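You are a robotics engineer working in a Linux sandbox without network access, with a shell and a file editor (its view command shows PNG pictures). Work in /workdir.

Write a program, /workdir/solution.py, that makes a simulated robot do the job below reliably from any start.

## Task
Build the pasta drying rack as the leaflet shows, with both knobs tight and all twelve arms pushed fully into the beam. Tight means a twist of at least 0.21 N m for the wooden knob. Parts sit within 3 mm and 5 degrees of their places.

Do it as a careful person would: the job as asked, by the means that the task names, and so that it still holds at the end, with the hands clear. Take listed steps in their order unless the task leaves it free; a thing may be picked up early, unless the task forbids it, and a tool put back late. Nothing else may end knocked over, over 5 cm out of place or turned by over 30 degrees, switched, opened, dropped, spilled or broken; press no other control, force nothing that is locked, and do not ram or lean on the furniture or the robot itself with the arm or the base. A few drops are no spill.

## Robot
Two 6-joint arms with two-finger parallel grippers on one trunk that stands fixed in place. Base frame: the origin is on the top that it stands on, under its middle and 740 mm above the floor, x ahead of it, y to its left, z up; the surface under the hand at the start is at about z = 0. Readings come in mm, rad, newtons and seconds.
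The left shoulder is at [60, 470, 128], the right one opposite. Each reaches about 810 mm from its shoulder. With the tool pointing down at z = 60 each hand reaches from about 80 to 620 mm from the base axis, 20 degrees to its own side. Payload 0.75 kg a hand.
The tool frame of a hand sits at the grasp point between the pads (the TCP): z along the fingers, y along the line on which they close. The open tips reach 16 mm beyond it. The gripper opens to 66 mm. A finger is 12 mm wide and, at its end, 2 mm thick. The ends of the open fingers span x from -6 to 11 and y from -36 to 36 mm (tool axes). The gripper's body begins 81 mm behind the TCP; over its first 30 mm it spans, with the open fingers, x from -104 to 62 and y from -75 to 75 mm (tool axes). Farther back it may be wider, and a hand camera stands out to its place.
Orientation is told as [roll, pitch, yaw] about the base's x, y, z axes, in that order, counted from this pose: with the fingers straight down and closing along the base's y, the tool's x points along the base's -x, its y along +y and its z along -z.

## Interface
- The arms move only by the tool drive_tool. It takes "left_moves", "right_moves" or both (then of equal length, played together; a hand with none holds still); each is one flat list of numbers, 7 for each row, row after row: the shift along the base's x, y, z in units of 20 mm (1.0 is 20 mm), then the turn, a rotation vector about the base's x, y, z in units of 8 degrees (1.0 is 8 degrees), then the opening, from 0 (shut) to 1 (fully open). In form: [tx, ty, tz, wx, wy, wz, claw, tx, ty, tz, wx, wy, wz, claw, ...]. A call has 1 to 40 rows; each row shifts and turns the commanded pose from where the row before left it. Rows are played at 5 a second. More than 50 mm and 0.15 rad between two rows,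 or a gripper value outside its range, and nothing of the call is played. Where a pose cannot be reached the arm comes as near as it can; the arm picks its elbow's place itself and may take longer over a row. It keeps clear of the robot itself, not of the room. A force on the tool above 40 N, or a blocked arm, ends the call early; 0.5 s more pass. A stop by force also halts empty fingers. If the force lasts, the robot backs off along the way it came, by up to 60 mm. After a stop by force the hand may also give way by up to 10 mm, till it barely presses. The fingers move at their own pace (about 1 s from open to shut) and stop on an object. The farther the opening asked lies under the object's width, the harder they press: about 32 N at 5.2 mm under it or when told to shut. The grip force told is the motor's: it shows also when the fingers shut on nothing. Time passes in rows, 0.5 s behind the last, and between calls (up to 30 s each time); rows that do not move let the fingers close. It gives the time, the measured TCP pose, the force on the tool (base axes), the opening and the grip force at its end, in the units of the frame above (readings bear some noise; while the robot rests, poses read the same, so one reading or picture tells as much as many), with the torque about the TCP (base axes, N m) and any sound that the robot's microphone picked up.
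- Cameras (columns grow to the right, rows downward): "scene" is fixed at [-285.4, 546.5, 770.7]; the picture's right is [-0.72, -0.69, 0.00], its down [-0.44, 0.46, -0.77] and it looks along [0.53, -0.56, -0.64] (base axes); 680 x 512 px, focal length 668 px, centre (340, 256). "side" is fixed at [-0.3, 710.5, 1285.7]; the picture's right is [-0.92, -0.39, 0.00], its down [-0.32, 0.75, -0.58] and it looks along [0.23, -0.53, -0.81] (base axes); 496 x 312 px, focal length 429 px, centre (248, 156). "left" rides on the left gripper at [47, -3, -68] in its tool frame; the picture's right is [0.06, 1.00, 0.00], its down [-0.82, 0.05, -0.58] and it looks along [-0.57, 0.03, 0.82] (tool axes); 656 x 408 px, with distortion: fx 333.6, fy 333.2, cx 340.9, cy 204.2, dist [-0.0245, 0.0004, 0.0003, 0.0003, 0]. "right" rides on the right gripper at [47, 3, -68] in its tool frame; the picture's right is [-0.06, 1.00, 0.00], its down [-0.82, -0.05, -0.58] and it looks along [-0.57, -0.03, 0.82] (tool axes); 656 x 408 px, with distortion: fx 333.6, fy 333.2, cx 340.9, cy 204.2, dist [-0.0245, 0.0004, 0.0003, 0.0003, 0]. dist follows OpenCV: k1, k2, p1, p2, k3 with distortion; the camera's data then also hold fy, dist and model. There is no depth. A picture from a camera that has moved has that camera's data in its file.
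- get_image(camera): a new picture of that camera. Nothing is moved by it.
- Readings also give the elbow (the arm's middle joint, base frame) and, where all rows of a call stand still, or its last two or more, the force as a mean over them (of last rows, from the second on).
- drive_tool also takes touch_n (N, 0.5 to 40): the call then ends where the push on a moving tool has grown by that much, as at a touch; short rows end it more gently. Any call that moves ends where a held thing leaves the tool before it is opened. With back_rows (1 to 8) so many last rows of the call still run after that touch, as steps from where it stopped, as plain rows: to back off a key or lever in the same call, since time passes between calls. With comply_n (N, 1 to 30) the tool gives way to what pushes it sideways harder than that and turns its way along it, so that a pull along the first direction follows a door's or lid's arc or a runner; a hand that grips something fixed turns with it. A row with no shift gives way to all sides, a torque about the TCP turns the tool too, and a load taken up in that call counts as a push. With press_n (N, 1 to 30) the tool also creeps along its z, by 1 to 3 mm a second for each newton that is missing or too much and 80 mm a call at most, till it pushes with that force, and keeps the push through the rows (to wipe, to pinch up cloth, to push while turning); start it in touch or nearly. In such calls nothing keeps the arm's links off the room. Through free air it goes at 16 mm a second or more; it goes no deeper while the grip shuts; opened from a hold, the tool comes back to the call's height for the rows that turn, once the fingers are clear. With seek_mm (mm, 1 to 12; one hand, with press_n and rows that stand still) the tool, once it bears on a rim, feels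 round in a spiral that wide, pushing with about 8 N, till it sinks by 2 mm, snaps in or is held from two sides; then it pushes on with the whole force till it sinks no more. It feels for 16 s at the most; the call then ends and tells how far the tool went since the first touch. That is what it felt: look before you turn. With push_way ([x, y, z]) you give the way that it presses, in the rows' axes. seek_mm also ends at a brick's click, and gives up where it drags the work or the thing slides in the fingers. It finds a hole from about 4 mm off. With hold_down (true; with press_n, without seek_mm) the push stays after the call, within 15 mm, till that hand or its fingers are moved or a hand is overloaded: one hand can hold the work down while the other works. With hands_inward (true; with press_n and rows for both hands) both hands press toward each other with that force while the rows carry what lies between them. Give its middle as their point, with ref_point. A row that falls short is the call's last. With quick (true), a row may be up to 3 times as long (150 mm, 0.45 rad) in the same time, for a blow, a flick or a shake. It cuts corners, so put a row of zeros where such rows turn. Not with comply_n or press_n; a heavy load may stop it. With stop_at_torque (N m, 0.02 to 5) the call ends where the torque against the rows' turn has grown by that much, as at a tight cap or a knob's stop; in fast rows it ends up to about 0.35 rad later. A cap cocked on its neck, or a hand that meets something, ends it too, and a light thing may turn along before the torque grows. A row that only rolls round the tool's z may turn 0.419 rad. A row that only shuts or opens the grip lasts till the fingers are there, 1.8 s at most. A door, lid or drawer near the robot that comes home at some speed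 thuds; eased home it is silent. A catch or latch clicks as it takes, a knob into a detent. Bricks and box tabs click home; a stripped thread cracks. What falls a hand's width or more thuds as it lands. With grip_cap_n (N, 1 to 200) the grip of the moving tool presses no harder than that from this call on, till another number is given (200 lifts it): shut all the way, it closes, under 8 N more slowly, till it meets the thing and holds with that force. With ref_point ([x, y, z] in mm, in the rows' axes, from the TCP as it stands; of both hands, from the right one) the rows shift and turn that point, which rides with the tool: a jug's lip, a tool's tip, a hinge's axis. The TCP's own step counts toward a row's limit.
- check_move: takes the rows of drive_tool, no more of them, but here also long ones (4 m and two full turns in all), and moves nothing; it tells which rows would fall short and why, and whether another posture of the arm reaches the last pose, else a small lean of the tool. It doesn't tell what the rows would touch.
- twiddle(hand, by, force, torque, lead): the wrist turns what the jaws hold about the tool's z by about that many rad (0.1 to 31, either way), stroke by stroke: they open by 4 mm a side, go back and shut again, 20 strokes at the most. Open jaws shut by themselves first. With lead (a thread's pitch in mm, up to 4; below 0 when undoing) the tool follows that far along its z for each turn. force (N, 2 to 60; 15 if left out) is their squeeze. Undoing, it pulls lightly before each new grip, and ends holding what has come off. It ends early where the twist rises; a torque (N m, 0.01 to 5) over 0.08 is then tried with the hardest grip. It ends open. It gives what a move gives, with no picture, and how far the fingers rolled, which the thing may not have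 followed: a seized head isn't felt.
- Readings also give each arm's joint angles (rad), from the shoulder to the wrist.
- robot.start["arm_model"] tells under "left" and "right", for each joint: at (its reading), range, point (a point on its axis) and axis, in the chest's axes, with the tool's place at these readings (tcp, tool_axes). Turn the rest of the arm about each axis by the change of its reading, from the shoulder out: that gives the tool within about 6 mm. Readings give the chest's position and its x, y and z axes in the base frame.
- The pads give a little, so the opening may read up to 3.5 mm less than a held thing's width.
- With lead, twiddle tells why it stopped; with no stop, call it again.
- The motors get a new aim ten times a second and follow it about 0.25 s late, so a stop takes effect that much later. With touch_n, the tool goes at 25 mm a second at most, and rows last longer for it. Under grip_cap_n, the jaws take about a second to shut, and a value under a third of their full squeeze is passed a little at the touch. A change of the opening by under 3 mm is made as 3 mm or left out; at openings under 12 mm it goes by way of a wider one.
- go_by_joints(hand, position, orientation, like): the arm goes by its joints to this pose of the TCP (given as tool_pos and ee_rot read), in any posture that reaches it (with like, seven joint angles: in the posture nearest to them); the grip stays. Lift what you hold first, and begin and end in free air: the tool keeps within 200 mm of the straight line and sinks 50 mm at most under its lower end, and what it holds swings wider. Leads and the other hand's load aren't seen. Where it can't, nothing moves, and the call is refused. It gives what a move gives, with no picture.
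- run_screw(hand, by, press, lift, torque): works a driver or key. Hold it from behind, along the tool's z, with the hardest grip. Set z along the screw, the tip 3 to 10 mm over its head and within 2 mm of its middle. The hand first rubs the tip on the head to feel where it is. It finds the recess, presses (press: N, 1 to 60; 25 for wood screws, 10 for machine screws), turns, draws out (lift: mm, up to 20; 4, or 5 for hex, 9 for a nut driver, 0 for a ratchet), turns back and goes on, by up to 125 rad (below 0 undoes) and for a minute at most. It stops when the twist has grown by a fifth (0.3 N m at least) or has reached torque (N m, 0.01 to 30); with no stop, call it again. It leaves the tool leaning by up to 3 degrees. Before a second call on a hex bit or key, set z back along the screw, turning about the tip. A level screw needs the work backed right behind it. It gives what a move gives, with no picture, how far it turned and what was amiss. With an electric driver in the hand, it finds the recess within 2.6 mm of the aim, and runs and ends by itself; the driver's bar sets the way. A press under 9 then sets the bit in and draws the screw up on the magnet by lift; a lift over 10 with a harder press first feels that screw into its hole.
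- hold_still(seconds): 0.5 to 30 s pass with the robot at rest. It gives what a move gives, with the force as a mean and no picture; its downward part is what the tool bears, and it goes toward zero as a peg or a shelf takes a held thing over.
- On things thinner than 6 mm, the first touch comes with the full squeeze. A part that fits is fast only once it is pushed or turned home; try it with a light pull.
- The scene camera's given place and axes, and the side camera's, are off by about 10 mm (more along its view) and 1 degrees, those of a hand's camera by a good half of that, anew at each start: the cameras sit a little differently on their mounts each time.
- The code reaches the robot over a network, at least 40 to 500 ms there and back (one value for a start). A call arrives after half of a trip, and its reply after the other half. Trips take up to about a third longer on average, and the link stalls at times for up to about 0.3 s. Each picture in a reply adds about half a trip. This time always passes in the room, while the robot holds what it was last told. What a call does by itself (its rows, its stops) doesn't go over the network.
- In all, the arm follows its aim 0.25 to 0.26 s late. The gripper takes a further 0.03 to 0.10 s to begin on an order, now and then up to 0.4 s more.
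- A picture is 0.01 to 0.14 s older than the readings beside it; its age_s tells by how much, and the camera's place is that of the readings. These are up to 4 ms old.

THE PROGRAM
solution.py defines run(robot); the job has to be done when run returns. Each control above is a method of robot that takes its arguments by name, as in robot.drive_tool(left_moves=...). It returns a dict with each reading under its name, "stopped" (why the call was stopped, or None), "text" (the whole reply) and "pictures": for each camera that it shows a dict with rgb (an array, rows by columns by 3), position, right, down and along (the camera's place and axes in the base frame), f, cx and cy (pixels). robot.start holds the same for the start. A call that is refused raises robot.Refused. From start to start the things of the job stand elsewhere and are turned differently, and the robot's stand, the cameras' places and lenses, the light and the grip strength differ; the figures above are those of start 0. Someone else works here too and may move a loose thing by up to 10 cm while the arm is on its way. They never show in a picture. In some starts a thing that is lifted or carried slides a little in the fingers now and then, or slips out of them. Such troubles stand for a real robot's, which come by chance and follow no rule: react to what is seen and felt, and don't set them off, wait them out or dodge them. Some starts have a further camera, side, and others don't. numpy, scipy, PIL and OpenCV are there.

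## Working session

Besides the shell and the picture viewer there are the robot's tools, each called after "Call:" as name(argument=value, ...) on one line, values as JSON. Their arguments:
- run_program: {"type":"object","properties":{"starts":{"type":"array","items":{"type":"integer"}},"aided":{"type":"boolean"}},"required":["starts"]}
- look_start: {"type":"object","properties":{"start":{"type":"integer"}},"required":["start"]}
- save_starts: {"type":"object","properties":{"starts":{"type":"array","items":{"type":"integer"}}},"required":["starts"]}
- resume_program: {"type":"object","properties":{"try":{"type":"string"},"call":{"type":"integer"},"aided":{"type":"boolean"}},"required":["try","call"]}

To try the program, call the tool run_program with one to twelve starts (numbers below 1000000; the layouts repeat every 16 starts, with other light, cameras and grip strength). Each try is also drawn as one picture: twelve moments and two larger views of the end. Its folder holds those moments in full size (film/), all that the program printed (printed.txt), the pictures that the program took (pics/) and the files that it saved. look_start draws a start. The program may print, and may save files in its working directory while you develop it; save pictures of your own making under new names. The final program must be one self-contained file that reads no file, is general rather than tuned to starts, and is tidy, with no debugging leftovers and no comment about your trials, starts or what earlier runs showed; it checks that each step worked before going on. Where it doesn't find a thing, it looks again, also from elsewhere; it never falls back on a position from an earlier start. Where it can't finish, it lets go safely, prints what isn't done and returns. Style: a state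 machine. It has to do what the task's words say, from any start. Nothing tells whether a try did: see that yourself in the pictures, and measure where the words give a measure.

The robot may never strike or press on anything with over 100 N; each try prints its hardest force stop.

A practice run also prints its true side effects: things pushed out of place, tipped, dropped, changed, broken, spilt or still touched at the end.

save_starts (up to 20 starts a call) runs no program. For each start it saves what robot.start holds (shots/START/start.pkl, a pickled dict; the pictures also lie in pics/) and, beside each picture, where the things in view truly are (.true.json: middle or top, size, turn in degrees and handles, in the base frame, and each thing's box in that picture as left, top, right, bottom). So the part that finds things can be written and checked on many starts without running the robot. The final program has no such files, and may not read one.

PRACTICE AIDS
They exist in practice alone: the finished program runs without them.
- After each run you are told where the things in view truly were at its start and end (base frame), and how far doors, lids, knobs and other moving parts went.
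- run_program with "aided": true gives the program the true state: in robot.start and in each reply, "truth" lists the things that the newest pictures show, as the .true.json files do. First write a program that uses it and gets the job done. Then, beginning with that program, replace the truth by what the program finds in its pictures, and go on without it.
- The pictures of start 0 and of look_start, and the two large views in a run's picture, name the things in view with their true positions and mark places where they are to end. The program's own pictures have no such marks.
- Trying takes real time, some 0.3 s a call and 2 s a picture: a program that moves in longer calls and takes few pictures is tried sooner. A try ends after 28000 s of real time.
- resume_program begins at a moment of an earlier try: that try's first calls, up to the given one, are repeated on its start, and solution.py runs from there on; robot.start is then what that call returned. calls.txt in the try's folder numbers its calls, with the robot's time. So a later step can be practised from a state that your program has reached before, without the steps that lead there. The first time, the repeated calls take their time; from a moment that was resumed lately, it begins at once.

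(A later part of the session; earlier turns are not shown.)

```bash
cd /workdir && cat src/j_plan.py
```

```text
from i_motion import *  # dev
from itertools import product


# ---------------------------------------------------------------- choosing grasps and places

WIDTHS = {'foot': 30, 'post': 30, 'beam': 40, 'knob': 28, 'arm': 10}
SYMMETRIES = {'foot': [pose(rz(k * np.pi)) for k in range(2)],
              'post': [pose(rx(k * np.pi / 2)) for k in range(4)],
              'beam': [pose(rz(k * np.pi) @ rx(j * np.pi)) for k in range(2) for j in range(2)],
              'knob': [pose(rz(k * np.pi / 4)) for k in range(8)],
              'arm': [pose(rz(k * np.pi) @ rx(j * np.pi / 12)) for k in range(2) for j in range(24)]}
BACKS = {'foot': (0, 0, 15), 'post': (100, 0, 0), 'beam': (0, 0, 13)}   # where parts are pushed home
FINGERTIPS = np.array([3.5, 0, 16])
WORK_PLACE = pose(rz(6 * DEG), (235, -85, 15))   # with its base here, both hands reach all of the rack
BEAM_Z = 228.0
STANDOFF = 70.0   # mm from which a hand looks at what it is about to take


class Seat:
    """A part's place in the rack: pose T in the axes of its holder, entered along `way` for `depth` mm."""

    def __init__(self, kind, holder, T, way, depth):
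        self.kind, self.holder, self.T, self.way, self.depth = kind, holder, T, way, depth
        self.part, self.hand, self.grasp, self.tight, self.done = None, None, None, False, False
        self.troubles, self.mends, self.detours = [], 0, 0

    @property
    def rest(self):
        """How the part lies once it is let go. An arm droops by the play of its hole."""
        return self.T @ shift(-66) @ pose(ry(3.5 * DEG)) @ shift(66) if self.kind == 'arm' else self.T

    @property
    def face(self):
        """The middle of the face that enters, in the part's axes."""
        return shift(*ENTRIES[self.kind][0])


def seats():
    """The rack's seats in the order of the leaflet."""
    out = [Seat('foot', 'base', pose(rz(np.pi / 2), (x, 0, 0)), -EZ, 15) for x in (SLOT_X, -SLOT_X)]
    out += [Seat('post', 'base', pose(ry(-np.pi / 2), (x, 0, 115)), -EZ, TENON) for x in (POST_X, -POST_X)]
    out += [Seat('beam', 'base', shift(z=BEAM_Z), -EZ, STUD)]
    out += [Seat('knob', 'beam', shift(x, 0, 24), -EZ, STUD - 26) for x in (POST_X, -POST_X)]
    out += [Seat('arm', 'beam', pose(rz(side * np.pi / 2), (x, side * 77, 0)), -side * EY, 18)
            for side in (1, -1) for x in ARM_XS]
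    return out


def rack_at(T):
    """The shapes and poses of the rack's large parts, with its base at T."""
    return [(SHAPES['base'], T)] + [(SHAPES[seat.kind], T @ seat.T) for seat in seats() if seat.holder == 'base']


class Plan:
    """Which hand takes which part, with its tool where in the part's axes, and where the part is to go.

    Very near its stand or far from it, a hand may have to come with a cant, by which it rolls the part."""

    def __init__(self, hand, part, grasp, goal, cost, cant=0):
        self.hand, self.part, self.grasp, self.goal, self.cost = hand, part, grasp, goal, cost
        self.cant = pose(rx(cant * DEG))

    def __lt__(self, other):
        return self.cost < other.cost

    def __bool__(self):
        return bool(np.isfinite(self.cost))


NO_PLAN = Plan(None, None, np.eye(4), None, np.inf)


# The arms are far less exact than the fits are tight. So a part is tilted till one corner or edge of it dips into
# the seat with room to spare, led sideways against the seat's wall, and only then set straight.
# For each kind: the middle of the face that enters, the corner that leads, the ways round that this can be done, and
# the steps: where that corner is (mm, z out of the seat), how the part is tilted (degrees), how it is pushed (N).
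ENTRIES = {
    'foot': ((0, 0, 0), (15, 35, 0), (0, 180), [
        ((-4, 5, 17), (-5, 12, 0), (0, 0, 0)),
        ((-4, 5, 6), (-5, 12, 0), (0, 0, 0)),
        ((-4, -1.5, 6), (-5, 12, 0), (0, 0, 0)),
        ((-4, -1.5, -3.5), (0, 12, 0), (0, 0, 0)),
        ((2, 1.5, -3.5), (0, 12, 0), (0.2, 0, 0)),
        ((2.5, -1, -3.5), (0, 12, 0), (0.2, 0, 0)),
        ((3, -1, -3.5), (-1, 0, 0), (0.2, 0, -0.5)),
        ((1.5, 0, -3.5), (0, 0, 2), (0, 0, -1)),
        ((1, 0, -3.5), (0, 0, -2), (0, 0, -1)),
        ((0.5, 0, -5), (0, 0, 0), (0, 0, -3))]),
    'post': ((-100 - TENON, 0, 0), (10, 10, 0), (0, 90, 180, 270), [
        ((-4, -4, 9), (-12, 12, 0), (0, 0, 0)),
        ((-4, -4, -4), (-12, 12, 0), (0, 0, 0)),
        ((2.5, 2.5, -4.5), (-12, 12, 0), (0.15, 0.15, -0.3)),
        ((3, 3, -4), (0, 0, 0), (0.15, 0.15, -0.3)),
        ((1.5, 1.5, -4), (0, 0, 3), (0, 0, -1)),
        ((1, 1, -4), (0, 0, -3), (0, 0, -1)),
        ((0, 0, -6), (0, 0, 0), (0, 0, -2))]),
    'beam': ((0, 0, -13), (4, 0, 0), (90, 270), [
        ((2.5, 0, 9), (0, 20, 0), (0, 0, 0)),
        ((2.5, 0, -1.5), (0, 20, 0), (0, 0, -1)),
        ((0.5, 2, -1.5), (0, 20, 0), (0, 0, -1)),
        ((-2.5, -2, -2), (0, 20, 0), (-0.2, 0, -1)),
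        ((-6, 0, -2), (0, 20, 0), (-0.3, 0, -1)),
        ((-6, 0, -3), (0, 0, 0), (-0.3, 0, -1)),
        ((-5, 0, -3.5), (0, 0, 2), (0, 0, -1)),
        ((-5, 0, -3.5), (0, 0, -2), (0, 0, -1)),
        ((0, 0, -6), (0, 0, 0), (0, 0, -2))]),
    'knob': ((0, 0, -11), (4, 0, 0), range(0, 360, 45), [
        ((2.5, 0, 9), (0, 15, 0), (0, 0, 0)),
        ((2.5, 0, -1), (0, 15, 0), (0, 0, -1)),
        ((0.5, 1.5, -1), (0, 15, 0), (0, 0, -1)),
        ((-2, -1.5, -1.5), (0, 15, 0), (-0.2, 0, -1)),
        ((-5, 0, -1.5), (0, 15, 0), (-0.2, 0, -1)),
        ((-5, 0, -2), (0, 0, 0), (-0.2, 0, -1)),
        ((0, 0, -4), (0, 0, 0), (0, 0, -2))]),
    'arm': ((-75, 0, 0), (5, 0, 0), (90,), [
        ((-3, 0, 9), (0, 15, 0), (0, 0, 0)),
        ((-3, 0, -3), (0, 15, 0), (0, 0, -1)),
        ((-1, 1.5, -4), (0, 15, 0), (0, 0, -1)),
        ((1, -1.5, -4), (0, 15, 0), (0.2, 0, -1)),
        ((2, 0, -4), (0, 15, 0), (0.2, 0, -1)),
        ((2, 0, -5), (0, 0, 0), (0.2, 0, -1)),
        ((0, 0, -8), (0, 0, 0), (0, 0, -2))])}


class Entry:
    """One way round of leading a held part into its seat."""

    def __init__(self, room, plan, seat, turn):
        self.hand, self.part, self.goal, self.seat, self.depth = plan.hand, plan.part, plan.goal, seat, seat.depth
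        self.holder, self.posts = room.all(seat.holder)[0], room.all('post')
        self.eyes, self.untouched = [self.hand], None
        face, corner, _, self.steps = ENTRIES[seat.kind]
        axes = frame(-seat.way, EY if seat.way[2] else -EZ) @ rz(turn * DEG)
        self.home = pose(axes, apply(seat.T, face)) @ shift(*corner)
        self.corner = inv(plan.goal) @ self.home

    @property
    def mouth(self):
        """Where the leading corner enters the seat. The beam has to meet the studs, however the posts lean."""
        T = self.holder.world
        if self.part.kind == 'beam':
            near, far = sorted((apply(post.T, (100 + STUD, 0, 0)) for post in self.posts), key=lambda tip: tip[0])
            T = T @ pose(rz((far - near)[1] / (2 * POST_X)), (far + near) * [0.5, 0.5, 0])
        return T @ self.home @ shift(z=self.depth)

    @property
    def yielded(self):
        """How far the seat has given way since the part first touched it."""
        return max(-between(self.untouched, self.mouth)[2], 0)

    @property
    def point(self):
        """The leading corner in the tool's axes."""
        return (self.part.T @ self.corner)[:3, 3]

    @property
    def hover(self):
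        """The tool's pose before the entry. An arm is held high, or the fingers would hide the beam."""
        return self.tool((-25, 0, 20) if self.part.kind == 'arm' else (0, 0, 30), self.steps[0][1])

    def tool(self, place, tilt=(0, 0, 0)):
        return self.mouth @ pose(rmat(np.multiply(tilt, DEG)), place) @ inv(self.part.T @ self.corner)

    def push(self, force):
        return self.mouth[:3, :3] @ force

    def offset(self):
        """Where the leading corner is, from the mouth of the seat."""
        return between(self.mouth, self.part.world @ self.corner)

    def sunk(self):
        """How deep the part is in its seat. For the beam, the stud counts that is less far in."""
        offset = self.offset()
        return -offset[2] - (POST_X * abs(offset[3]) if self.part.kind == 'beam' else 0)


def jaws(width):
    """How wide the fingers stand before they close on something of this width."""
    return min(width + 18, 2.2 * width)


def grasp_at(x, z, lean, pad):
    """The tool pose from above that leans along x and has the spot `pad` mm along its fingers at (x, 0, z)."""
    return pose(ry(np.pi - lean * DEG), (x, 0, z)) @ shift(-3, 0, -pad)


def grasps(kind, T, makeshift=False):
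    """The ways to take a part that lies at T: tool poses in the part's axes, and what speaks against each.

    Makeshift ones, with the very tips and also off its middle, only serve to lay it elsewhere."""
    ways = []
    if kind == 'knob':
        sides = [pose(rz(turn * DEG), EZ) for turn in range(0, 360, 30)] + [pose(rx(k * np.pi / 2), 3 * EZ) for k in (-1, 1)]
        tools = np.array([side @ grasp_at(0, 0, lean, 10 + 2 * makeshift) @ shift(3) for side in sides for lean in range(0, 360, 15)])
        return tools, norm((T @ tools)[:, :3, 2] + EZ, axis=1) * 2 + np.where(np.abs(T @ tools)[:, 2, 1] < 0.3, 0, np.inf)
    if kind == 'arm':
        pads = (13,) if makeshift or T[2, 3] < 13 else (9, 12)
        for x, lean, pad in product((20, 8, -4) + (55, 62) * makeshift, (35, 28, 20) + (50, 10, 0, -20) * makeshift, pads):
            cost = abs(lean - 35) / 30 + min(abs(x - 20), 24) / 15 + (pad - 9) / 6
            ways.append((grasp_at(x, max(5 + (lean > 35) / 2 - T[2, 3], 0), lean, pad), cost))
    else:
        height, pad = {'foot': (10, 12), 'post': (0, 8), 'beam': (0, 9)}[kind]
        for face, off, lean in product(range(4), (0,) + (-25, 25, -55, 55) * makeshift, range(-50, 51, 10)):
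            if kind != 'foot' or face == 0 or abs(off) > 50:   # clear of a foot's notch
                tool = pose(rx(face * np.pi / 2)) @ grasp_at(off, height * (face == 0), lean, 13 if makeshift else pad)
                ways.append((tool, (lean / 40) ** 2 + abs(off) / 20))
    tools, costs = map(np.array, zip(*ways))
    return np.concatenate([tools, pose(rz(np.pi)) @ tools]), np.tile(costs, 2)


class Planner:
    """Weighs what the hands can reach. An arm that is idle is taken to make way."""

    def __init__(self, room):
        self.room = room

    def rack_is_handy(self):
        trip = between(self.room.base.world, WORK_PLACE)
        return norm(trip * [1, 1, 0, 0, 0, 110]) < 16

    def holder(self, seat):
        """The pose that a seat's holder has, or will have when the seat's turn comes."""
        part = self.room.all(seat.holder)[0]
        if seat.holder == 'beam' and part.seat is None:
            return WORK_PLACE @ shift(z=BEAM_Z)
        return WORK_PLACE if seat.kind == 'beam' and not self.rack_is_handy() else part.world

    def strain(self, hand, tools, aways, solids, gap):
        """The cost of working at each tool pose and of coming from the pose beside it; infinite where that can't be."""
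        q, away = hand.posture(tools), hand.posture(aways)
        free = np.minimum(leeway(q), leeway(away))
        reach = 2 * np.maximum(1.15 - q[:, 2], 0) + np.maximum(10 - stand_off(q), 0) / 4
        cost = np.where((free > 0) & (np.abs(q - away).max(1) < 0.9), 0.04 / (np.abs(free) + 0.05) + reach, np.inf)
        for T in self.room.shunned:
            cost += 2.5 * np.exp(-(((tools - T) * [3.5, 3.5, 3.5, 0.04]) ** 2).sum((1, 2)))
        able = np.isfinite(cost)
        if able.any():
            centres, radii = hand.balls(q[able], gap)
            room = np.minimum(solids.distance(centres, radii), solids.distance(*hand.balls(away[able], gap)) - 4)
            room[(centres[..., 2] - radii).min(1) < 0] = -1
            cost[able] += np.where(room > 0, 6 / (np.abs(room) + 3), np.inf)
        return cost

    def taking(self, hand, part, tools, to_come=()):
        """The cost of taking a part with the tool at each of these poses, once the shapes to come are there too."""
        solids, stack = self.room.obstacles([part], table=False).shapes(to_come), tools.reshape(-1, 4, 4)
        cost = np.full(len(stack), np.inf)
        able = stack[:, 2, 2] < -0.55
        cost[able] = self.strain(hand, stack[able], stack[able] @ shift(z=-STANDOFF), solids, jaws(WIDTHS[part.kind]))
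        return cost.reshape(tools.shape[:-2])

    def canting(self, hand, part, choices, makeshift=False):
        """For each grasp, the least cost of taking the part where it lies, and the cant that this needs."""
        most = {'arm': 45, 'knob': 0}.get(part.kind, 15 * makeshift)
        cants = np.arange(-most, most + 1, 7.5 if part.kind == 'arm' else 15)
        tools = np.array([part.world @ pose(rx(cant * DEG)) @ choices for cant in cants])
        cost = self.taking(hand, part, tools) + 2.5 * (cants[:, None] / max(most, 1)) ** 2
        return cost.min(0), cants[cost.argmin(0)]

    def fitting(self, hand, part, seat, choices):
        """For each grasp, the cost of bringing the part to the seat, and which way round it then sits."""
        holder, turns = self.holder(seat), np.array(SYMMETRIES[part.kind])
        tools = ((holder @ seat.T @ turns)[None] @ choices[:, None]).reshape(-1, 4, 4)
        aways = shift(*(holder[:3, :3] @ seat.way * -(seat.depth + (8 if part.kind == 'knob' else 30)))) @ tools
        down = -tools[:, 2, 2]
        if part.kind == 'post':
            cost = np.where(down > -0.05, 3 * np.abs(down - 0.45) + 0.8 * (tools[:, 2, 0] < 0), np.inf)
        elif part.kind == 'knob':
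            cost = np.where(down > 0.995, (hand.posture(tools)[:, 5] + 3) / 3, np.inf)   # a long first stroke catches the thread
        elif part.kind == 'arm':
            forward = tools[:, :3, 2] @ (holder[:3, :3] @ seat.way)
            cost = np.where((forward > 0) & (down > 0.45), 2 * tools[:, 2, 1] ** 2, np.inf)
        else:
            cost = np.where(down > 0.5, 0.0, np.inf)
        able = np.isfinite(cost)
        if able.any():
            solids = self.room.obstacles([part, self.room.all(seat.holder)[0]], table=False)
            cost[able] += self.strain(hand, tools[able], aways[able], solids, WIDTHS[part.kind] + 8)
        cost = cost.reshape(len(choices), -1)
        return cost.min(1), seat.T @ turns[cost.argmin(1)]

    def direct(self, part, seat):
        """The best plan that takes a part to its seat with one hand, if there is any."""
        choices, own = grasps(part.kind, part.world)
        best = NO_PLAN
        for hand in self.room.hands:
            cost, cants = self.canting(hand, part, choices)
            able = np.nonzero(np.isfinite(cost))[0]
            if len(able):
                more, goals = self.fitting(hand, part, seat, choices[able])
                total = (own + cost)[able] + more
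                k = total.argmin()
                best = min(best, Plan(hand, part, choices[able[k]], goals[k], total[k], cants[able[k]]))
        return best

    def entries(self, plan, seat):
        """The ways round in which the hand can lead its load into the seat, the easiest first."""
        holder = self.room.all(seat.holder)[0]
        solids, ranked = self.room.obstacles([plan.part, holder], table=False), []
        for turn in ENTRIES[seat.kind][2]:
            entry = Entry(self.room, plan, seat, turn)
            tools = np.array([entry.tool(*entry.steps[0][:2]), entry.tool((0, 0, 3))])
            ranked.append((self.strain(plan.hand, tools, np.array([entry.hover] * 2), solids, plan.hand.gap).sum(), turn, entry))
        return [entry for cost, _, entry in sorted(ranked) if np.isfinite(cost)]

    def poking(self, seat):
        """The best plan that pushes a part down in its seat with the fingertips."""
        T = self.holder(seat) @ seat.T
        tools = np.array([pose(rz(heading(self.room.base.world) + k * np.pi / 2) @ ry(np.pi + lean * DEG), apply(T, BACKS[seat.kind]))
                          @ shift(*-FINGERTIPS) for lean in (0, 15, -15, 30, -30) for k in range(4)])
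        solids, plans = self.room.obstacles([seat.part, self.room.all(seat.holder)[0]], table=False), []
        for hand in self.room.hands:
            cost = (self.strain(hand, tools, shift(z=60) @ tools, solids, 14) + 0.03 * np.arange(len(tools))
                    + travel(hand.posture(tools), hand.q) / 400)
            plans.append(Plan(hand, seat.part, inv(T) @ tools[cost.argmin()], seat.T, cost.min()))
        return min(plans)

    def dragging(self, goal):
        """The best plan that slides the rack, held low by a post, to a pose of its base."""
        base, plans = self.room.base, []
        for post in self.room.all('post'):
            choices = np.array([inv(post.T) @ shift(post.T[0, 3], 0, 48) @ pose(frame(rz(turn) @ ry(slope * DEG)[:, 0], -rz(turn)[:, 1]))
                                @ shift(-3, 0, -4) for turn in np.arange(4) * np.pi / 2 for slope in (15, 25, 35)])
            solids = self.room.obstacles([post], table=False)
            for hand in self.room.hands:
                tools = [T @ post.T @ choices for T in (base.world, goal)]
                cost = (self.strain(hand, tools[0], tools[0] @ shift(z=-STANDOFF), solids, 48)
                        + self.strain(hand, tools[1], tools[1] @ shift(z=-STANDOFF), self.room.fixtures(), OPEN)
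                        + travel(*map(hand.posture, tools)) / 200)
                plans.append(Plan(hand, post, choices[cost.argmin()], goal, cost.min()))
        return min(plans)

    def course(self, kind):
        """The poses that the rack's base has from now till parts of this kind are fitted."""
        T = self.room.base.world
        if kind in ('foot', 'post') or self.rack_is_handy():
            return [T]
        return [T @ step(t * between(T, WORK_PLACE)) for t in np.linspace(0, 1, 5)]

    def rests(self, part):
        """How a part may be laid down. One that lies on the wrong side gets a quarter turn, to be taken from another."""
        up = part.world[2, :3]
        if part.kind in ('foot', 'beam') and max(abs(up[0]), up[2]) < 0.7:
            return [pose(ry(side * np.pi / 2), (0, 0, SIZES[part.kind][0] / 2)) for side in (1, -1)]
        if part.kind == 'knob' and up[2] < 0.7:
            return RESTS['knob'][:2]
        return [RESTS[part.kind][part.kind == 'arm']]

    def spots(self, part, rest):
        """Poses at which a part could be laid down, and how cramped or remote each is."""
        solids = self.room.obstacles([part], table=False)
        for where in self.course(part.kind):
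            solids.shapes(rack_at(where))
        for where, low, high in self.room.trays:
            solids.box((-45, low, -19), (45, high, 0), where)
        grid = np.mgrid[60:500:20, -440:300:20, 0:360:30].reshape(3, -1).T
        spots = np.array([pose(rz(turn * DEG), (x, y, 0)) @ rest for x, y, turn in grid])
        balls = part.shape.balls()
        centres = balls[:, :3] @ np.swapaxes(spots[:, :3, :3], 1, 2) + spots[:, None, :3, 3]
        room = np.minimum(solids.distance(centres, balls[:, 3]), centres[..., 0].min(1) - 10)
        cost = 30 / np.maximum(room, 1) + norm(grid[:, :2] - (220, -60), axis=1) / 600
        return spots[room > 14], cost[room > 14]

    def aside(self, part, rest, seat):
        """The best plan that lays a part down out of the rack's way, from where it can be brought to the seat."""
        spots, cramp = self.spots(part, rest)
        if not len(spots):
            return NO_PLAN
        pick = np.argsort(cramp + np.random.default_rng(0).uniform(0, 1, len(spots)))[:400]
        spots, cramp, onward = spots[pick], cramp[pick], np.inf
        choices, own = grasps(part.kind, rest)
        own[(rest @ choices)[:, 2, 2] > -0.55] = np.inf
        for hand in self.room.hands:
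            if part.kind == 'knob' and rest[2, 2] < 0.7:   # it has yet to be stood up
                cost = own + np.where(choices[:, 2, 2] < -0.55, 5, np.inf)
            else:
                cost = own + self.fitting(hand, part, seat, choices)[0]
            able = np.argsort(cost)[:12]
            both = cost[able] + self.taking(hand, part, spots[:, None] @ choices[able], rack_at(self.course(part.kind)[-1]))
            onward = np.minimum(onward, both.min(1))
        choices, own = grasps(part.kind, part.world, makeshift=True)
        best = NO_PLAN
        for hand in self.room.hands:
            cost, cants = self.canting(hand, part, choices, makeshift=True)
            pairs = own + cost + (cramp + onward)[:, None]
            if pairs.min() < best.cost:
                pairs[leeway(hand.posture(spots[:, None] @ choices)) < 0] = np.inf
                where, how = np.unravel_index(np.argsort(pairs, axis=None)[:2500], pairs.shape)
                total = pairs[where, how] + self.taking(hand, part, spots[where] @ choices[how])
                k = total.argmin()
                best = min(best, Plan(hand, part, choices[how[k]], spots[where[k]], total[k], cants[how[k]]))
        return best
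```

```bash
cd /workdir && cat src/k_skills.py
```

```text
from j_plan import *  # dev


# ---------------------------------------------------------------- taking, laying down and fitting parts

PLAY = {'foot': spread(0.25, 0.2), 'post': spread(0.2, 0.6), 'beam': spread((2, 2, 0.3), 0.6), 'knob': spread(0.5, 1),
        'arm': spread(0.3, (0.3, 0.4, 1.8))}   # of a part in its seat, at the face that has entered
SWAY = about(shift(z=-BEAM_Z), spread((0.4, 0.3, 0.6), (0.9, 0.15, 0.6)))   # of the beam, from one touch to the next
TIGHT = 0.21    # N m
STROKE = 2.7    # rad that the wrist turns to either side
FREE_RUN = 37   # rad that a knob surely turns before it meets the beam


class Skills(Body):
    """What the hands can do with a part."""

    misses = 0   # how often in a row a part was not where the fingers sought it

    def rest(self, hand):
        if travel(hand.q, hand.home) > 80:
            self.go(hand, hand.home)

    def look(self, hand, doubted=None):
        """Takes in all that the hand's camera shows. A held part may have slid, and the doubted one may have moved.

        Gives for each part whether it is there, or None where the picture can't tell."""
        room, sight = self.room, self.photograph(hand.name)
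        loads = [each.load for each in room.hands if each.load is not None]
        root = room.base if doubted is not None and doubted.seat else doubted
        near = [part for part in room.parts if part not in loads + [doubted] and norm(part.place - hand.camera.place) < 330]
        riding = [part for part in near if root is room.base and (part is root or part.parent is not None)]
        found = sight.follow_all([part for part in near if part not in riding])
        if doubted is not None:
            found[doubted] = sight.follow(doubted, (root, flat(root.world, 5, 3) + propped(root.world) * (root.kind not in ('knob', 'base'))))
        found.update(sight.follow_all(riding))
        for load in loads:
            slip = turned(spread((5, 0.2, 3), (0.3, 5, 0.3)), load.T[:3, :3])
            found[load] = sight.follow(load, (load, slip)) and (load.fit.proven(0.76) or load.fit.proven(0.5, 0.4))
        return found

    def confirm(self, hand, part):
        """Makes sure of a part before the fingers. Less proof will do for one that was just looked for anew.

        From so near, a part that has moved along its length is easily mistaken."""
        needed = np.multiply((0.78, 0.4) if part.kind in ('arm', 'knob') else (0.66, 0.22), 0.85 ** self.misses)
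        before, seen = part.world, self.look(hand, part)[part]
        if not (seen and part.fit.proven(*needed) and abs(between(before, part.world)[0]) < 9 * (1 + self.misses)):
            self.lose(part, f'the {part.kind} is not where it was')

    def lose(self, part, why):
        self.misses += 1
        if part.seat is None:
            self.room.forget(part)
        raise Trouble(why)

    def clasp(self, hand, part, grasp):
        """Closes the fingers on a part."""
        near = grasp @ shift(z=-30)
        self.room.shunned.append(part.world @ grasp)
        hand.opening, hand.width = OPEN, 26 if part.kind == 'beam' and abs(grasp[2, 1]) > 0.7 else WIDTHS[part.kind]
        self.go(hand, hand.posture(part.world @ grasp @ shift(z=-STANDOFF)))
        self.confirm(hand, part)
        hand.opening = jaws(hand.width)
        self.glide(hand, part.world @ near)
        self.settle(hand, part.world @ near, 3.0)
        self.confirm(hand, part)
        self.glide(hand, part.world @ grasp @ shift(z=-2), 0.25)
        self.confirm(hand, part)
        if self.settle(hand, part.world @ grasp, 1.5) > 4:
            self.lose(part, f'something keeps the fingers from the {part.kind}')
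        self.squeeze(hand, part)
        self.room.shunned.pop()
        self.misses = 0

    def holds(self, hand):
        return -5 < hand.gap - hand.width < 3

    def squeeze(self, hand, part):
        self.grip(hand, 0)
        if not self.holds(hand):
            raise Trouble(f'the fingers did not close on the {part.kind}')

    def draw_back(self, hand):
        """Takes the fingers off whatever they are near."""
        if self.room.obstacles(fixtures=False).distance(*hand.balls(hand.q[None], hand.gap)) < 12:
            self.grip(hand, min(hand.gap + 14, OPEN) if hand.opening == 0 else hand.opening)
            self.glide(hand, hand.tool.world @ shift(z=-45), 0.25)

    def hold(self, plan):
        """Closes the fingers on a part, which then rides with them."""
        hand, part = plan.hand, plan.part
        self.clasp(hand, part, plan.cant @ plan.grasp)
        hand.origin = part.world @ plan.cant
        T = inv(plan.grasp @ step(between(hand.origin @ plan.grasp, hand.tool.world) * [1, 0, 1, 0, 1, 0]))
        self.belief.reset(part, T, turned(spread((1, 0.3, 1), (0.5, 1, 0.5)), T[:3, :3]), hand.tool)
        hand.load = part

    def take(self, plan):
        self.rest(self.room.other(plan.hand))
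        self.hold(plan)
        self.glide(plan.hand, shift(z=60) @ plan.hand.tool.world)

    def drag(self, plan):
        """Slides the rack over the table by one of its posts, till its base is at the plan's goal."""
        hand, post, base = plan.hand, plan.part, self.room.base
        self.clasp(hand, post, plan.grasp)
        held = inv(base.world) @ hand.tool.world
        for _ in range(30):
            miss = between(base.world, plan.goal) * [1, 1, 0, 0, 0, 1]
            length = np.hypot(norm(miss[:2]), 110 * miss[5])
            note('  drag', six(miss), six(between(base.world @ held, hand.tool.world)))  # dev
            if length < 7:
                break
            hand.course = hand.q
            self.press(hand, base.world @ step(miss * min(1, 20 / length)) @ held, 3 * base.world[:3, :3] @ miss[:3] / length,
                       speed=0.25)
            moved = between(base.world @ shift(*held[:3, 3]), hand.tool.world @ pose(held[:3, :3].T)) * [1, 1, 0, 0, 0, 1]
            base.T = base.T @ shift(*held[:3, 3]) @ step(moved) @ shift(*-held[:3, 3])
            self.belief.loosen(base, flat(base.T, 2, 2))
            self.look(hand, base)
        self.ease(hand)
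        self.grip(hand, OPEN)
        self.glide(hand, hand.tool.world @ shift(z=-STANDOFF))
        self.belief.loosen(base, flat(base.T, 2, 2))
        self.look(hand, base)

    def lay_down(self, hand, spot):
        part = hand.load
        self.go(hand, hand.posture(shift(z=55) @ spot @ inv(part.T)))
        self.look(hand)
        self.glide(hand, shift(z=10) @ spot @ inv(part.T))
        self.settle(hand, shift(z=1) @ spot @ inv(part.T), 2.0, tries=3)
        self.grip(hand, jaws(hand.width))
        off = between(shift(*spot[:3, 3]), part.world @ pose(spot[:3, :3].T)) * [1, 1, 0, 0, 0, 1]
        T = shift(*spot[:3, 3]) @ step(off) @ pose(spot[:3, :3])
        self.belief.reset(part, T, flat(T, 2, 1.5) + FIT_NOISE)
        hand.load = None
        self.glide(hand, hand.tool.world @ shift(z=-STANDOFF))
        self.look(hand, part)

    def unsettle(self):
        """The rack has been touched: it may have slid a little, and what stands on its base may have swayed."""
        base = self.room.base
        self.belief.loosen(base, flat(base.T, 0.7, 0.3))
        wobbly = [post for post in self.room.all('post') if post.parent is base]
        for post in wobbly:
            self.belief.loosen(post, about(shift(-100), spread(0.05, 0.5)))
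        for beam in self.room.all('beam'):
            if beam.parent is base:
                self.belief.loosen(beam, spread((1.5, 1.5, 0.1), (0.3, 0.1, 0.8)) if wobbly else SWAY)
                self.belief.tether(beam, beam.seat.T, 15 * SWAY + spread(4, 1))
            for arm in self.room.all('arm'):
                if arm.parent is beam:
                    self.belief.loosen(arm, about(shift(-66), spread((0.2, 0.01, 0.01), (0.01, 0.05, 0.7))))

    def clamp(self):
        """With both knobs tight, the posts and the beam sway as one."""
        beam, = self.room.all('beam')
        for post in self.room.all('post'):
            self.belief.reset(post, inv(beam.seat.T) @ post.seat.T, about(shift(100), spread((0.1, 0.4, 0.4), (1.5, 0.2, 0.2))), beam)

    def watch(self, entry, strictly=False):
        """Makes sure that the load is still held and that the rack is where it was. Strictly, no camera may doubt the load."""
        views = [self.look(hand, entry.holder) for hand in entry.eyes[::-1]]
        note('  seen', six(entry.offset()))  # dev
        for part in (entry.part, entry.holder):
            seen = [view.get(part) for view in views]
            if False in seen and (True not in seen or strictly and part is entry.part):
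                raise Trouble(f'the {part.kind} is not where it should be')
        if not self.holds(entry.hand):
            raise Trouble(f'the {entry.part.kind} has slipped from the fingers')

    def bear(self, entry, place, tilt=(0, 0, 0), force=(0, 0, 0), speed=0.12):
        self.press(entry.hand, entry.tool(place, tilt), entry.push(force), entry.point, speed)
        note('  bear', np.round(place, 1), tilt, force, six(entry.offset()))  # dev

    def face_sidelong(self, hand, point, distance, swerve=0.0, **options):
        way = rz(swerve) @ unit((point - hand.stand.place) * [1, 1, 0]) - 0.5 * EZ
        hand.opening = OPEN
        return self.face(hand, point, distance, way=way, **options)

    def call_helper(self, entry):
        """Brings the other hand to where it sees a seat from the side."""
        hand, helper = entry.hand, self.room.other(entry.hand)
        postures = [hand.posture(entry.tool(*each[:2])) for each in entry.steps]
        point, distance = (entry.mouth[:3, 3] + 20 * EZ, 230) if entry.part.kind == 'arm' else (entry.mouth[:3, 3], 160)
        if self.face_sidelong(helper, point, distance, beside=postures):
            entry.eyes.append(helper)
        self.watch(entry, strictly=entry.part.kind in DARK_KINDS)

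    def enter(self, entry, vigour):
        """Leads the held part into the mouth of its seat, with so many times the usual push to the side.

        Backs out and gives False if it doesn't go in."""
        hand, (place, tilt, _) = entry.hand, entry.steps[0]
        self.glide(hand, entry.tool(place, tilt), 0.3)
        self.watch(entry)
        self.settle(hand, entry.tool(place, tilt), 1.5, entry.point, tries=2)
        entry.untouched = entry.mouth
        for to, lean, force in entry.steps[1:]:
            self.bear(entry, to, lean, np.multiply(force, (vigour, vigour, 1)))
            height = entry.offset()[2]
            if height > to[2] + 9 or (height < -4.5 and not lean[1]):
                break
        self.unsettle()
        self.watch(entry)
        offset = entry.offset()
        note('ENTER', entry.part.kind, six(offset))  # dev
        slide = {'arm': self.slide_in, 'post': self.slide_home, 'beam': self.slide_home}.get(entry.part.kind)
        entered = entry.sunk() > (1.5 if slide else 2.1) and norm(offset[:2]) < 9 and norm(offset[3:5]) < (7 if slide else 4) * DEG
        if entered and (slide is None or slide(entry)):
            return True
        self.bear(entry, (*entry.offset()[:2], place[2] + 3 + entry.yielded), speed=0.12)
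        self.unsettle()
        self.watch(entry)
        return False

    def slide_home(self, entry):
        """Pushes the held part on into its seat, harder where it sticks. Gives whether it is deep enough to be let go."""
        force, offset = 1.0, entry.offset()
        keep = 0.4 if entry.part.kind == 'beam' else 1   # the beam has made the posts lean
        while force <= 5:
            self.bear(entry, (*keep * offset[:2], max(offset[2] - 4, -entry.depth - 1)), force=(0, 0, -force), speed=0.15)
            before, offset = offset, entry.offset()
            if offset[2] < -entry.depth - 4 or norm(keep * offset[:2]) > 5:
                break
            if before[2] - offset[2] < 1.5:
                force += 4
        self.unsettle()
        self.watch(entry)
        note('SHORT', entry.offset()[2] + entry.depth)  # dev
        return entry.sunk() > (14 if entry.part.kind == 'post' else 5)

    def slide_in(self, entry):
        """Slides a held arm on to the bottom of its hole, and gives whether it is deep enough to be let go.

        Where it binds the rack tips away. Then it is jiggled, and held low so that it draws the rack back."""
        depth, bound = entry.sunk(), False
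        for _ in range(10):
            tipped = max(entry.yielded - 3, 0)
            x, z = min(0.6 * tipped, 4), tipped - np.clip(entry.depth + 2, depth + 2, depth + 5)
            way = [(x - 1.5, 0, z), (x, 1.5, z), (x + 1.5, 0, z), (x, -1.5, z)] * int(bound) + [(x, 0, z)]
            self.move(entry.hand, [entry.hand.posture(entry.tool(place)) for place in way], 0.12, entry.push(-EZ), entry.point)
            self.unsettle()
            self.watch(entry)
            gain, depth = entry.sunk() - depth, entry.sunk()
            note('  slide', bound, 'yielded %.1f depth %.1f' % (-between(entry.untouched, entry.mouth)[2], depth))  # dev
            if not 1 < depth < entry.depth + 8:
                return False
            if gain < 1 and depth > entry.depth - (4 if bound else 2):
                break
            bound = gain < 2.5
        return depth > entry.depth / 2

    def screw(self, hand, seat, free):
        """Turns a gripped knob down its stud, stroke by stroke, till it is tight. It runs free for `free` rad."""
        borne = []
        for _ in range(14):
            self.ease(hand, force=-3 * EZ)
            quick = min(free, STROKE - hand.q[5])
            if quick > 0:
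                self.roll(hand, quick)
                free -= quick
            borne.append(self.tighten(hand))
            note('TWIST', np.array(borne))  # dev
            if max(borne) > TIGHT * (1.3 if np.sum(np.array(borne) > 0.8 * TIGHT) < 3 else 1.03):
                seat.tight = True
                return
            self.ease(hand, force=-EZ)
            self.grip(hand, WIDTHS['knob'] + 16)
            self.belief.reset(seat.part, seat.T @ shift(z=free / 5), spread((0.7, 0.7, 3), 1), self.room.all('beam')[0])
            hand.load = None
            self.roll(hand, -STROKE - hand.q[5])
            self.regrip(hand, seat)
        raise Trouble('the knob does not get tight')

    def regrip(self, hand, seat):
        beam, = self.room.all('beam')
        self.unsettle()
        self.look(hand, beam)
        place = *seat.part.place[:2], (beam.world @ seat.T)[2, 3] + 9
        self.settle(hand, pose(frame(-EZ, hand.tool.world[:3, 1]), place), 1.2, tries=3)
        self.squeeze(hand, seat.part)

    def screw_on(self, hand, seat):
        """Takes up a knob that is only part way down its stud, and tightens it."""
        posture = hand.posture(pose(ry(np.pi), seat.part.place + 36 * EZ))
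        posture[5], hand.width, hand.opening = -STROKE, WIDTHS['knob'], WIDTHS['knob'] + 16
        self.go(hand, posture)
        self.regrip(hand, seat)
        self.screw(hand, seat, 0)
        self.let_go(hand, seat)

    def tighten(self, hand):
        """Ends a stroke in small steps, till the knob is well tight or the fingers slip. Gives the greatest twist."""
        most, twist, tries = 0.0, 0.0, 14
        while hand.q[5] < STROKE - 0.1 and most < 1.35 * TIGHT and twist > most - 0.12 and tries:
            snug = twist > 0.55 * TIGHT
            self.roll(hand, 0.035 if snug else 0.22, 0.02 if snug else 0.12)
            twist, tries = hand.twist, tries - snug
            most = max(most, twist)
            note('  twist %.2f %.2f' % (hand.twist, hand.torque[2]))  # dev
        return most

    def let_go(self, hand, seat):
        """Leaves a part to its holder and draws the hand back."""
        self.ease(hand)
        self.grip(hand, WIDTHS[seat.kind] + 14)
        self.expect(seat)
        hand.load = None
        self.glide(hand, hand.tool.world @ shift(z=-24 if seat.kind == 'knob' else -40))

    def expect(self, seat, short=0.0, doubt=0.0):
        """Takes a part to be about so many mm short of the bottom of its seat."""
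        way = np.concatenate([seat.T[:3, :3].T @ seat.way, np.zeros(3)])
        covariance = PLAY[seat.kind] + doubt ** 2 * (np.outer(way, way) + spread(0.1, 0.05 if seat.kind == 'arm' else 0.4))
        self.belief.reset(seat.part, shift(*-short * seat.way) @ seat.rest, about(seat.face, covariance),
                          self.room.all(seat.holder)[0])

    def readings(self, seat):
        """By how many mm a part is short of its seat or askew in it, from each of a few views that show it."""
        part, holder, way = seat.part, self.room.all(seat.holder)[0], seat.T[:3, :3].T @ seat.way
        for turn, swerve in enumerate((0, 0.5, -0.5, 0.2)):
            self.expect(seat, turn // 2 * 0.4 * seat.depth, 4)
            if seat.kind == 'arm':
                hand = seat.hand
                self.rest(self.room.other(hand))
                hand.opening = OPEN
                self.face(hand, apply(part.world, 20 * EX), 190, way=ry(swerve) @ -EZ, marks=apply(part.world, [85 * EX, -75 * EX]))
            else:
                hand = seat.hand if turn % 2 else self.room.other(seat.hand)
                if turn:
                    self.rest(self.room.other(hand))
                self.face_sidelong(hand, (part.world @ seat.face)[:3, 3] + 15 * EZ, 160, swerve)
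            self.unsettle()
            seen = self.look(hand, holder).get(part)
            off = between(seat.rest @ seat.face, part.T @ seat.face)
            doubt = np.sqrt(way @ self.belief.predict(holder, part)[1][:3, :3] @ way)
            note('CHECK', part.kind, seen, six(off), 'short %.1f +- %.1f' % (-off[:3] @ way, doubt), seen and 'p%.2f e%.2f' % (part.fit.proof, min(part.fit.ends, default=9)))  # dev
            if seen and part.fit.proven(0.6):
                sure = doubt < 1.2 and part.fit.proven(0.72, 0.5 if seat.kind == 'arm' else 0.24)
                yield max(-off[:3] @ way, 40 * norm(np.cross(way, off[3:]))) if sure else seat.depth

    def poke(self, plan, seat):
        """Pushes a part down to the bottom of its seat."""
        hand, holder, clear = plan.hand, self.room.all(seat.holder)[0], 22 + STUD * (seat.kind == 'post')

        def tool(above):
            return shift(z=above) @ holder.world @ seat.T @ plan.grasp

        self.go(hand, hand.posture(tool(clear + 20)))
        self.look(hand, holder)
        self.grip(hand, 14)
        self.settle(hand, tool(clear), 1.5, tries=3)
        self.press(hand, tool(0), -12 * EZ, FINGERTIPS, 0.08)
        self.press(hand, tool(22), speed=0.2)
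        self.glide(hand, tool(clear + 20))

    def slide_on(self, hand, seat):
        """Takes hold of an arm that is only part way in its hole, and slides it home."""
        plan = Plan(hand, seat.part, seat.grasp, seat.T, 0)
        self.hold(plan)
        entry = Entry(self.room, plan, seat, *ENTRIES['arm'][2])
        self.call_helper(entry)
        entry.untouched = entry.mouth
        self.slide_in(entry)
        self.let_go(hand, seat)
```

```bash
cd /workdir && cat src/l_job.py
```

```text
from k_skills import *  # dev


# ---------------------------------------------------------------- the job

BIG = ('base', 'beam', 'post', 'foot')
SPOTS = ((170, -250, 0), (340, -530, 0), (600, -540, 0), (330, 0, 0), (380, 220, 0), (600, 220, 0), (130, 130, 0))
PATIENCE = 8   # troubles with one part before the job is given up


class Job(Skills):
    """The state machine. Each state is a method that gives the name of the next one."""

    def __init__(self, robot):
        super().__init__(robot)
        self.planner, self.seats, self.rng = Planner(self.room), seats(), np.random.default_rng(0)
        self.state, self.seat, self.plan, self.entry, self.inspected = 'survey', self.seats[0], None, None, False

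    def run(self):
        while self.state is not None:
            note('checkpoint', self)  # dev
            note('STATE', self.state, self.seat.kind, self.seats.index(self.seat))  # dev
            try:
                self.state = getattr(self, self.state)()
            except Trouble as trouble:
                note('TROUBLE', trouble)  # dev
                self.seat.troubles.append(str(trouble))
                self.state = 'recover' if len(self.seat.troubles) < PATIENCE else 'finish'

    # -- helpers

    def view(self, hand, point, distance, **options):
        """Takes in all that shows round a point of the table. Between them, the SPOTS cover all of it."""
        if self.face(hand, np.array(point, float), distance, **options):
            sight = self.photograph(hand.name)
            sight.follow_fingers(hand)
            sight.follow_all(self.room.parts)
            sight.discover(COUNTS, tumbled=bool(self.seat.troubles))

    def loose(self, kind=None):
        return [part for part in self.room.parts if part.seat is None and part.kind != 'base' and kind in (None, part.kind)]

    def in_the_way(self, keep_free):
        solids = Solids(keep_free)
        return [part for part in self.loose() for balls in [part.balls(part.world)]
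                if solids.distance(balls[:, :3], balls[:, 3]) < 10]

    def detour(self, part):
        self.seat.detours += 1
        if self.seat.detours > 2 * PATIENCE:
            raise Trouble(f'the {part.kind} cannot be put where it should')

    def park(self, part):
        self.detour(part)
        seat = next(seat for seat in self.seats if seat.kind == part.kind and not seat.part)
        self.plan = min(self.planner.aside(part, rest, seat) for rest in self.planner.rests(part))
        if not self.plan:
            self.room.forget(part)
            raise Trouble(f'no hand can take the {part.kind}')
        return 'set_aside'

    def free(self, hand):
        """Empties a hand without dropping anything, and takes it off what it touches."""
        part = hand.load
        if part is not None:
            self.grip(hand, 0)
        if part is None:
            self.draw_back(hand)
        elif part.seat is not None:
            self.let_go(hand, part.seat)
        elif hand.gap > hand.width - 5:
            holder = self.room.all(self.seat.holder)[0].world
            entering = part.kind == 'arm' and norm(part.place - (holder @ self.seat.T)[:3, 3]) < 50
            self.glide(hand, shift(*(holder[:3, :3] @ self.seat.way * -25 if entering else 35 * EZ)) @ hand.tool.world, 0.2)
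            self.lay_down(hand, hand.origin)
            self.room.forget(part)
        else:
            self.room.forget(part)
            hand.load = None
            self.draw_back(hand)

    def find_rack(self, hand):
        """Makes sure of where the rack stands, however it may have been pushed."""
        base = self.room.base
        for _ in range(4):
            hand.opening = OPEN
            self.face(hand, base.place, 330, way=self.rng.normal((0, -0.6 * hand.side, -1), 0.2))
            sight = self.photograph(hand.name)
            if sight.follow(base, (base, flat(base.T, 8, 4))) or sight.follow(base, (base, flat(base.T, 40, 10))):
                self.unsettle()
                sight.follow_all([part for part in self.room.parts if part is not base])
                return
        raise Trouble('the base of the rack is nowhere to be seen')

    def push_home(self):
        plan = self.planner.poking(self.seat)
        if not plan:
            raise Trouble(f'no hand can push the {self.seat.kind} home')
        if plan.hand is not self.seat.hand:
            self.rest(self.seat.hand)
        self.poke(plan, self.seat)

    # -- states

    def survey(self):
        room, pictures = self.room, self.robot.start['pictures']
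        scene = Sight(room, 'scene', pictures['scene'])
        scene.find_leaflet()
        scene.discover(BIG)
        scene.find_walls()
        for hand in room.hands[::-1]:
            Sight(room, hand.name, pictures[hand.name]).follow_fingers(hand)
            hand.opening = 30
            self.view(hand, (330, -80 + 70 * hand.side, 0), 310)
            hand.opening = OPEN
            self.view(hand, (330, -60 + 100 * hand.side, 0), 280, unlike=hand.q)
            for spot in SPOTS:
                if hand.side * spot[1] > 0:
                    self.view(hand, spot, 350)
            self.rest(hand)
        scene.find_walls()
        room.find_trays()
        room.hints[:0] = [(kind, [spot]) for kind in COUNTS for spot in SPOTS]
        note('FOUND', [len(room.all(k)) for k in COUNTS], room.back_wall, room.right_wall)  # dev
        return 'choose'

    def search(self):
        """Looks for a missing part at the next place that promises it."""
        kind, marks = self.room.hints.pop()
        spot = np.mean(marks, 0)
        hand = self.room.hands[int(spot[1] < self.rng.uniform(-150, 50))]
        self.rest(self.room.other(hand))
        hand.opening = OPEN
        distance = self.rng.uniform(1, 1.5) * (150 if kind == 'knob' and len(marks) > 1 else 260)
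        self.view(hand, spot, distance, way=self.rng.normal(-EZ, 0.15), unlike=hand.q, marks=marks)
        return 'choose'

    def choose(self):
        """Decides what to do next for the first seat that isn't done."""
        room = self.room
        if all(seat.done for seat in self.seats):
            return 'finish' if self.inspected else 'inspect'
        self.seat = seat = next(seat for seat in self.seats if not seat.done)
        room.hints = [(kind, spot) for kind, spot in room.hints if room.missing(kind)]
        if room.hints:
            return 'search'
        if seat.part is not None:
            return 'check'
        for kind in ('base', seat.kind):
            if room.missing(kind) and not self.loose(kind):
                room.hints, room.glimpses = [(kind, [spot]) for spot in SPOTS], []
                raise Trouble(f'a part is nowhere to be seen: {kind}')
        if seat.kind == 'foot':
            for part in self.in_the_way([(SHAPES['foot'], room.base.world @ seat.T)]):
                return self.park(part)
        if (seat.kind == 'beam' or seat.holder == 'beam' and seat.troubles) and not self.planner.rack_is_handy():
            for part in self.in_the_way(each for T in self.planner.course('beam') for each in rack_at(T)):
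                return self.park(part)
            return 'shift_rack'
        self.plan = min(self.planner.direct(part, seat) for part in self.loose(seat.kind))
        if not self.plan:
            return self.park(self.rng.choice(self.loose(seat.kind)))
        return 'fetch'

    def shift_rack(self):
        self.detour(self.room.base)
        plan = self.planner.dragging(WORK_PLACE)
        if not plan:
            raise Trouble('no hand can move the rack')
        self.rest(self.room.other(plan.hand))
        self.drag(plan)
        return 'choose'

    def set_aside(self):
        self.take(self.plan)
        self.lay_down(self.plan.hand, self.plan.goal)
        return 'choose'

    def fetch(self):
        self.take(self.plan)
        return 'insert'

    def insert(self):
        seat, plan = self.seat, self.plan
        entries = self.planner.entries(plan, seat)
        if not entries:
            raise Trouble(f'the {seat.kind} cannot be led in with this grasp')
        self.go(plan.hand, plan.hand.posture(entries[0].hover))
        self.call_helper(entries[0])
        for attempt in range(4):
            self.entry = entries[attempt // 2 % len(entries)]
            self.entry.eyes = entries[0].eyes
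            if self.enter(self.entry, 1 + attempt % 2 * self.rng.uniform(1, 3)):
                seat.part, seat.hand, seat.grasp = plan.part, plan.hand, inv(seat.T) @ plan.goal @ plan.grasp
                seat.mends, plan.part.seat = 0, seat
                return 'fasten'
        raise Trouble(f'the {seat.kind} does not go in')

    def fasten(self):
        entry, seat, self.inspected = self.entry, self.seat, False
        if seat.kind == 'knob':
            self.bear(entry, (*entry.offset()[:2], -4), force=(0, 0, -2))
            self.screw(seat.hand, seat, FREE_RUN)
        self.let_go(seat.hand, seat)
        if seat.kind == 'foot':
            self.push_home()
        return 'check'

    def check(self):
        seat, error, limit = self.seat, None, min(2.0 + 0.3 * self.seat.mends, 2.9)
        for error in self.readings(seat):
            if error < limit:
                break
        if error is None or (error > limit and seat.kind == 'foot' and seat.mends == 3):
            self.room.forget(seat.part)
            seat.part, seat.tight = None, False
            raise Trouble(f'the {seat.kind} is not in its seat')
        if error > limit or (seat.kind == 'knob' and not seat.tight):
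            return 'mend'
        seat.done = True
        self.expect(seat)
        if seat.kind == 'knob' and all(each.done for each in self.seats if each.kind == 'knob'):
            self.clamp()
        return 'choose'

    def mend(self):
        seat, self.inspected = self.seat, False
        seat.mends += 1
        if seat.mends % 4 == 0:
            raise Trouble(f'the {seat.kind} does not go home')
        self.rest(self.room.other(seat.hand))
        if seat.kind == 'knob':
            self.screw_on(seat.hand, seat)
        elif seat.kind == 'arm':
            self.slide_on(seat.hand, seat)
        else:
            self.push_home()
        return 'check'

    def inspect(self):
        """Has every arm checked once more, since work on one may have shaken another."""
        for seat in self.seats:
            seat.done = seat.kind != 'arm'
        self.inspected = True
        return 'choose'

    def recover(self):
        hands = sorted(self.room.hands, key=lambda hand: hand.load is not None)
        for hand in hands:
            self.free(hand)
            self.rest(hand)
        if not self.room.missing('base'):
            self.find_rack(self.room.hands[1 - len(self.seat.troubles) // 2 % 2])
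        return 'choose'

    def finish(self):
        """Leaves the hands empty and clear, and tells what isn't done."""
        for hand in sorted(self.room.hands, key=lambda hand: hand.load is not None) * 2:
            try:
                self.free(hand)
                self.rest(hand)
            except Trouble as trouble:
                print(f'The {hand.name} hand is not clear yet: {trouble}.')
        undone = [seat.kind for seat in self.seats if not seat.done]
        if undone:
            counts = ', '.join(f'{undone.count(kind)} x {kind}' for kind in dict.fromkeys(undone))
            print(f'Given up, since {self.seat.troubles[-1]}. Not fitted: {counts}.')
        else:
            print('The rack is built.')


def run(robot):
    Job(robot).run()
```

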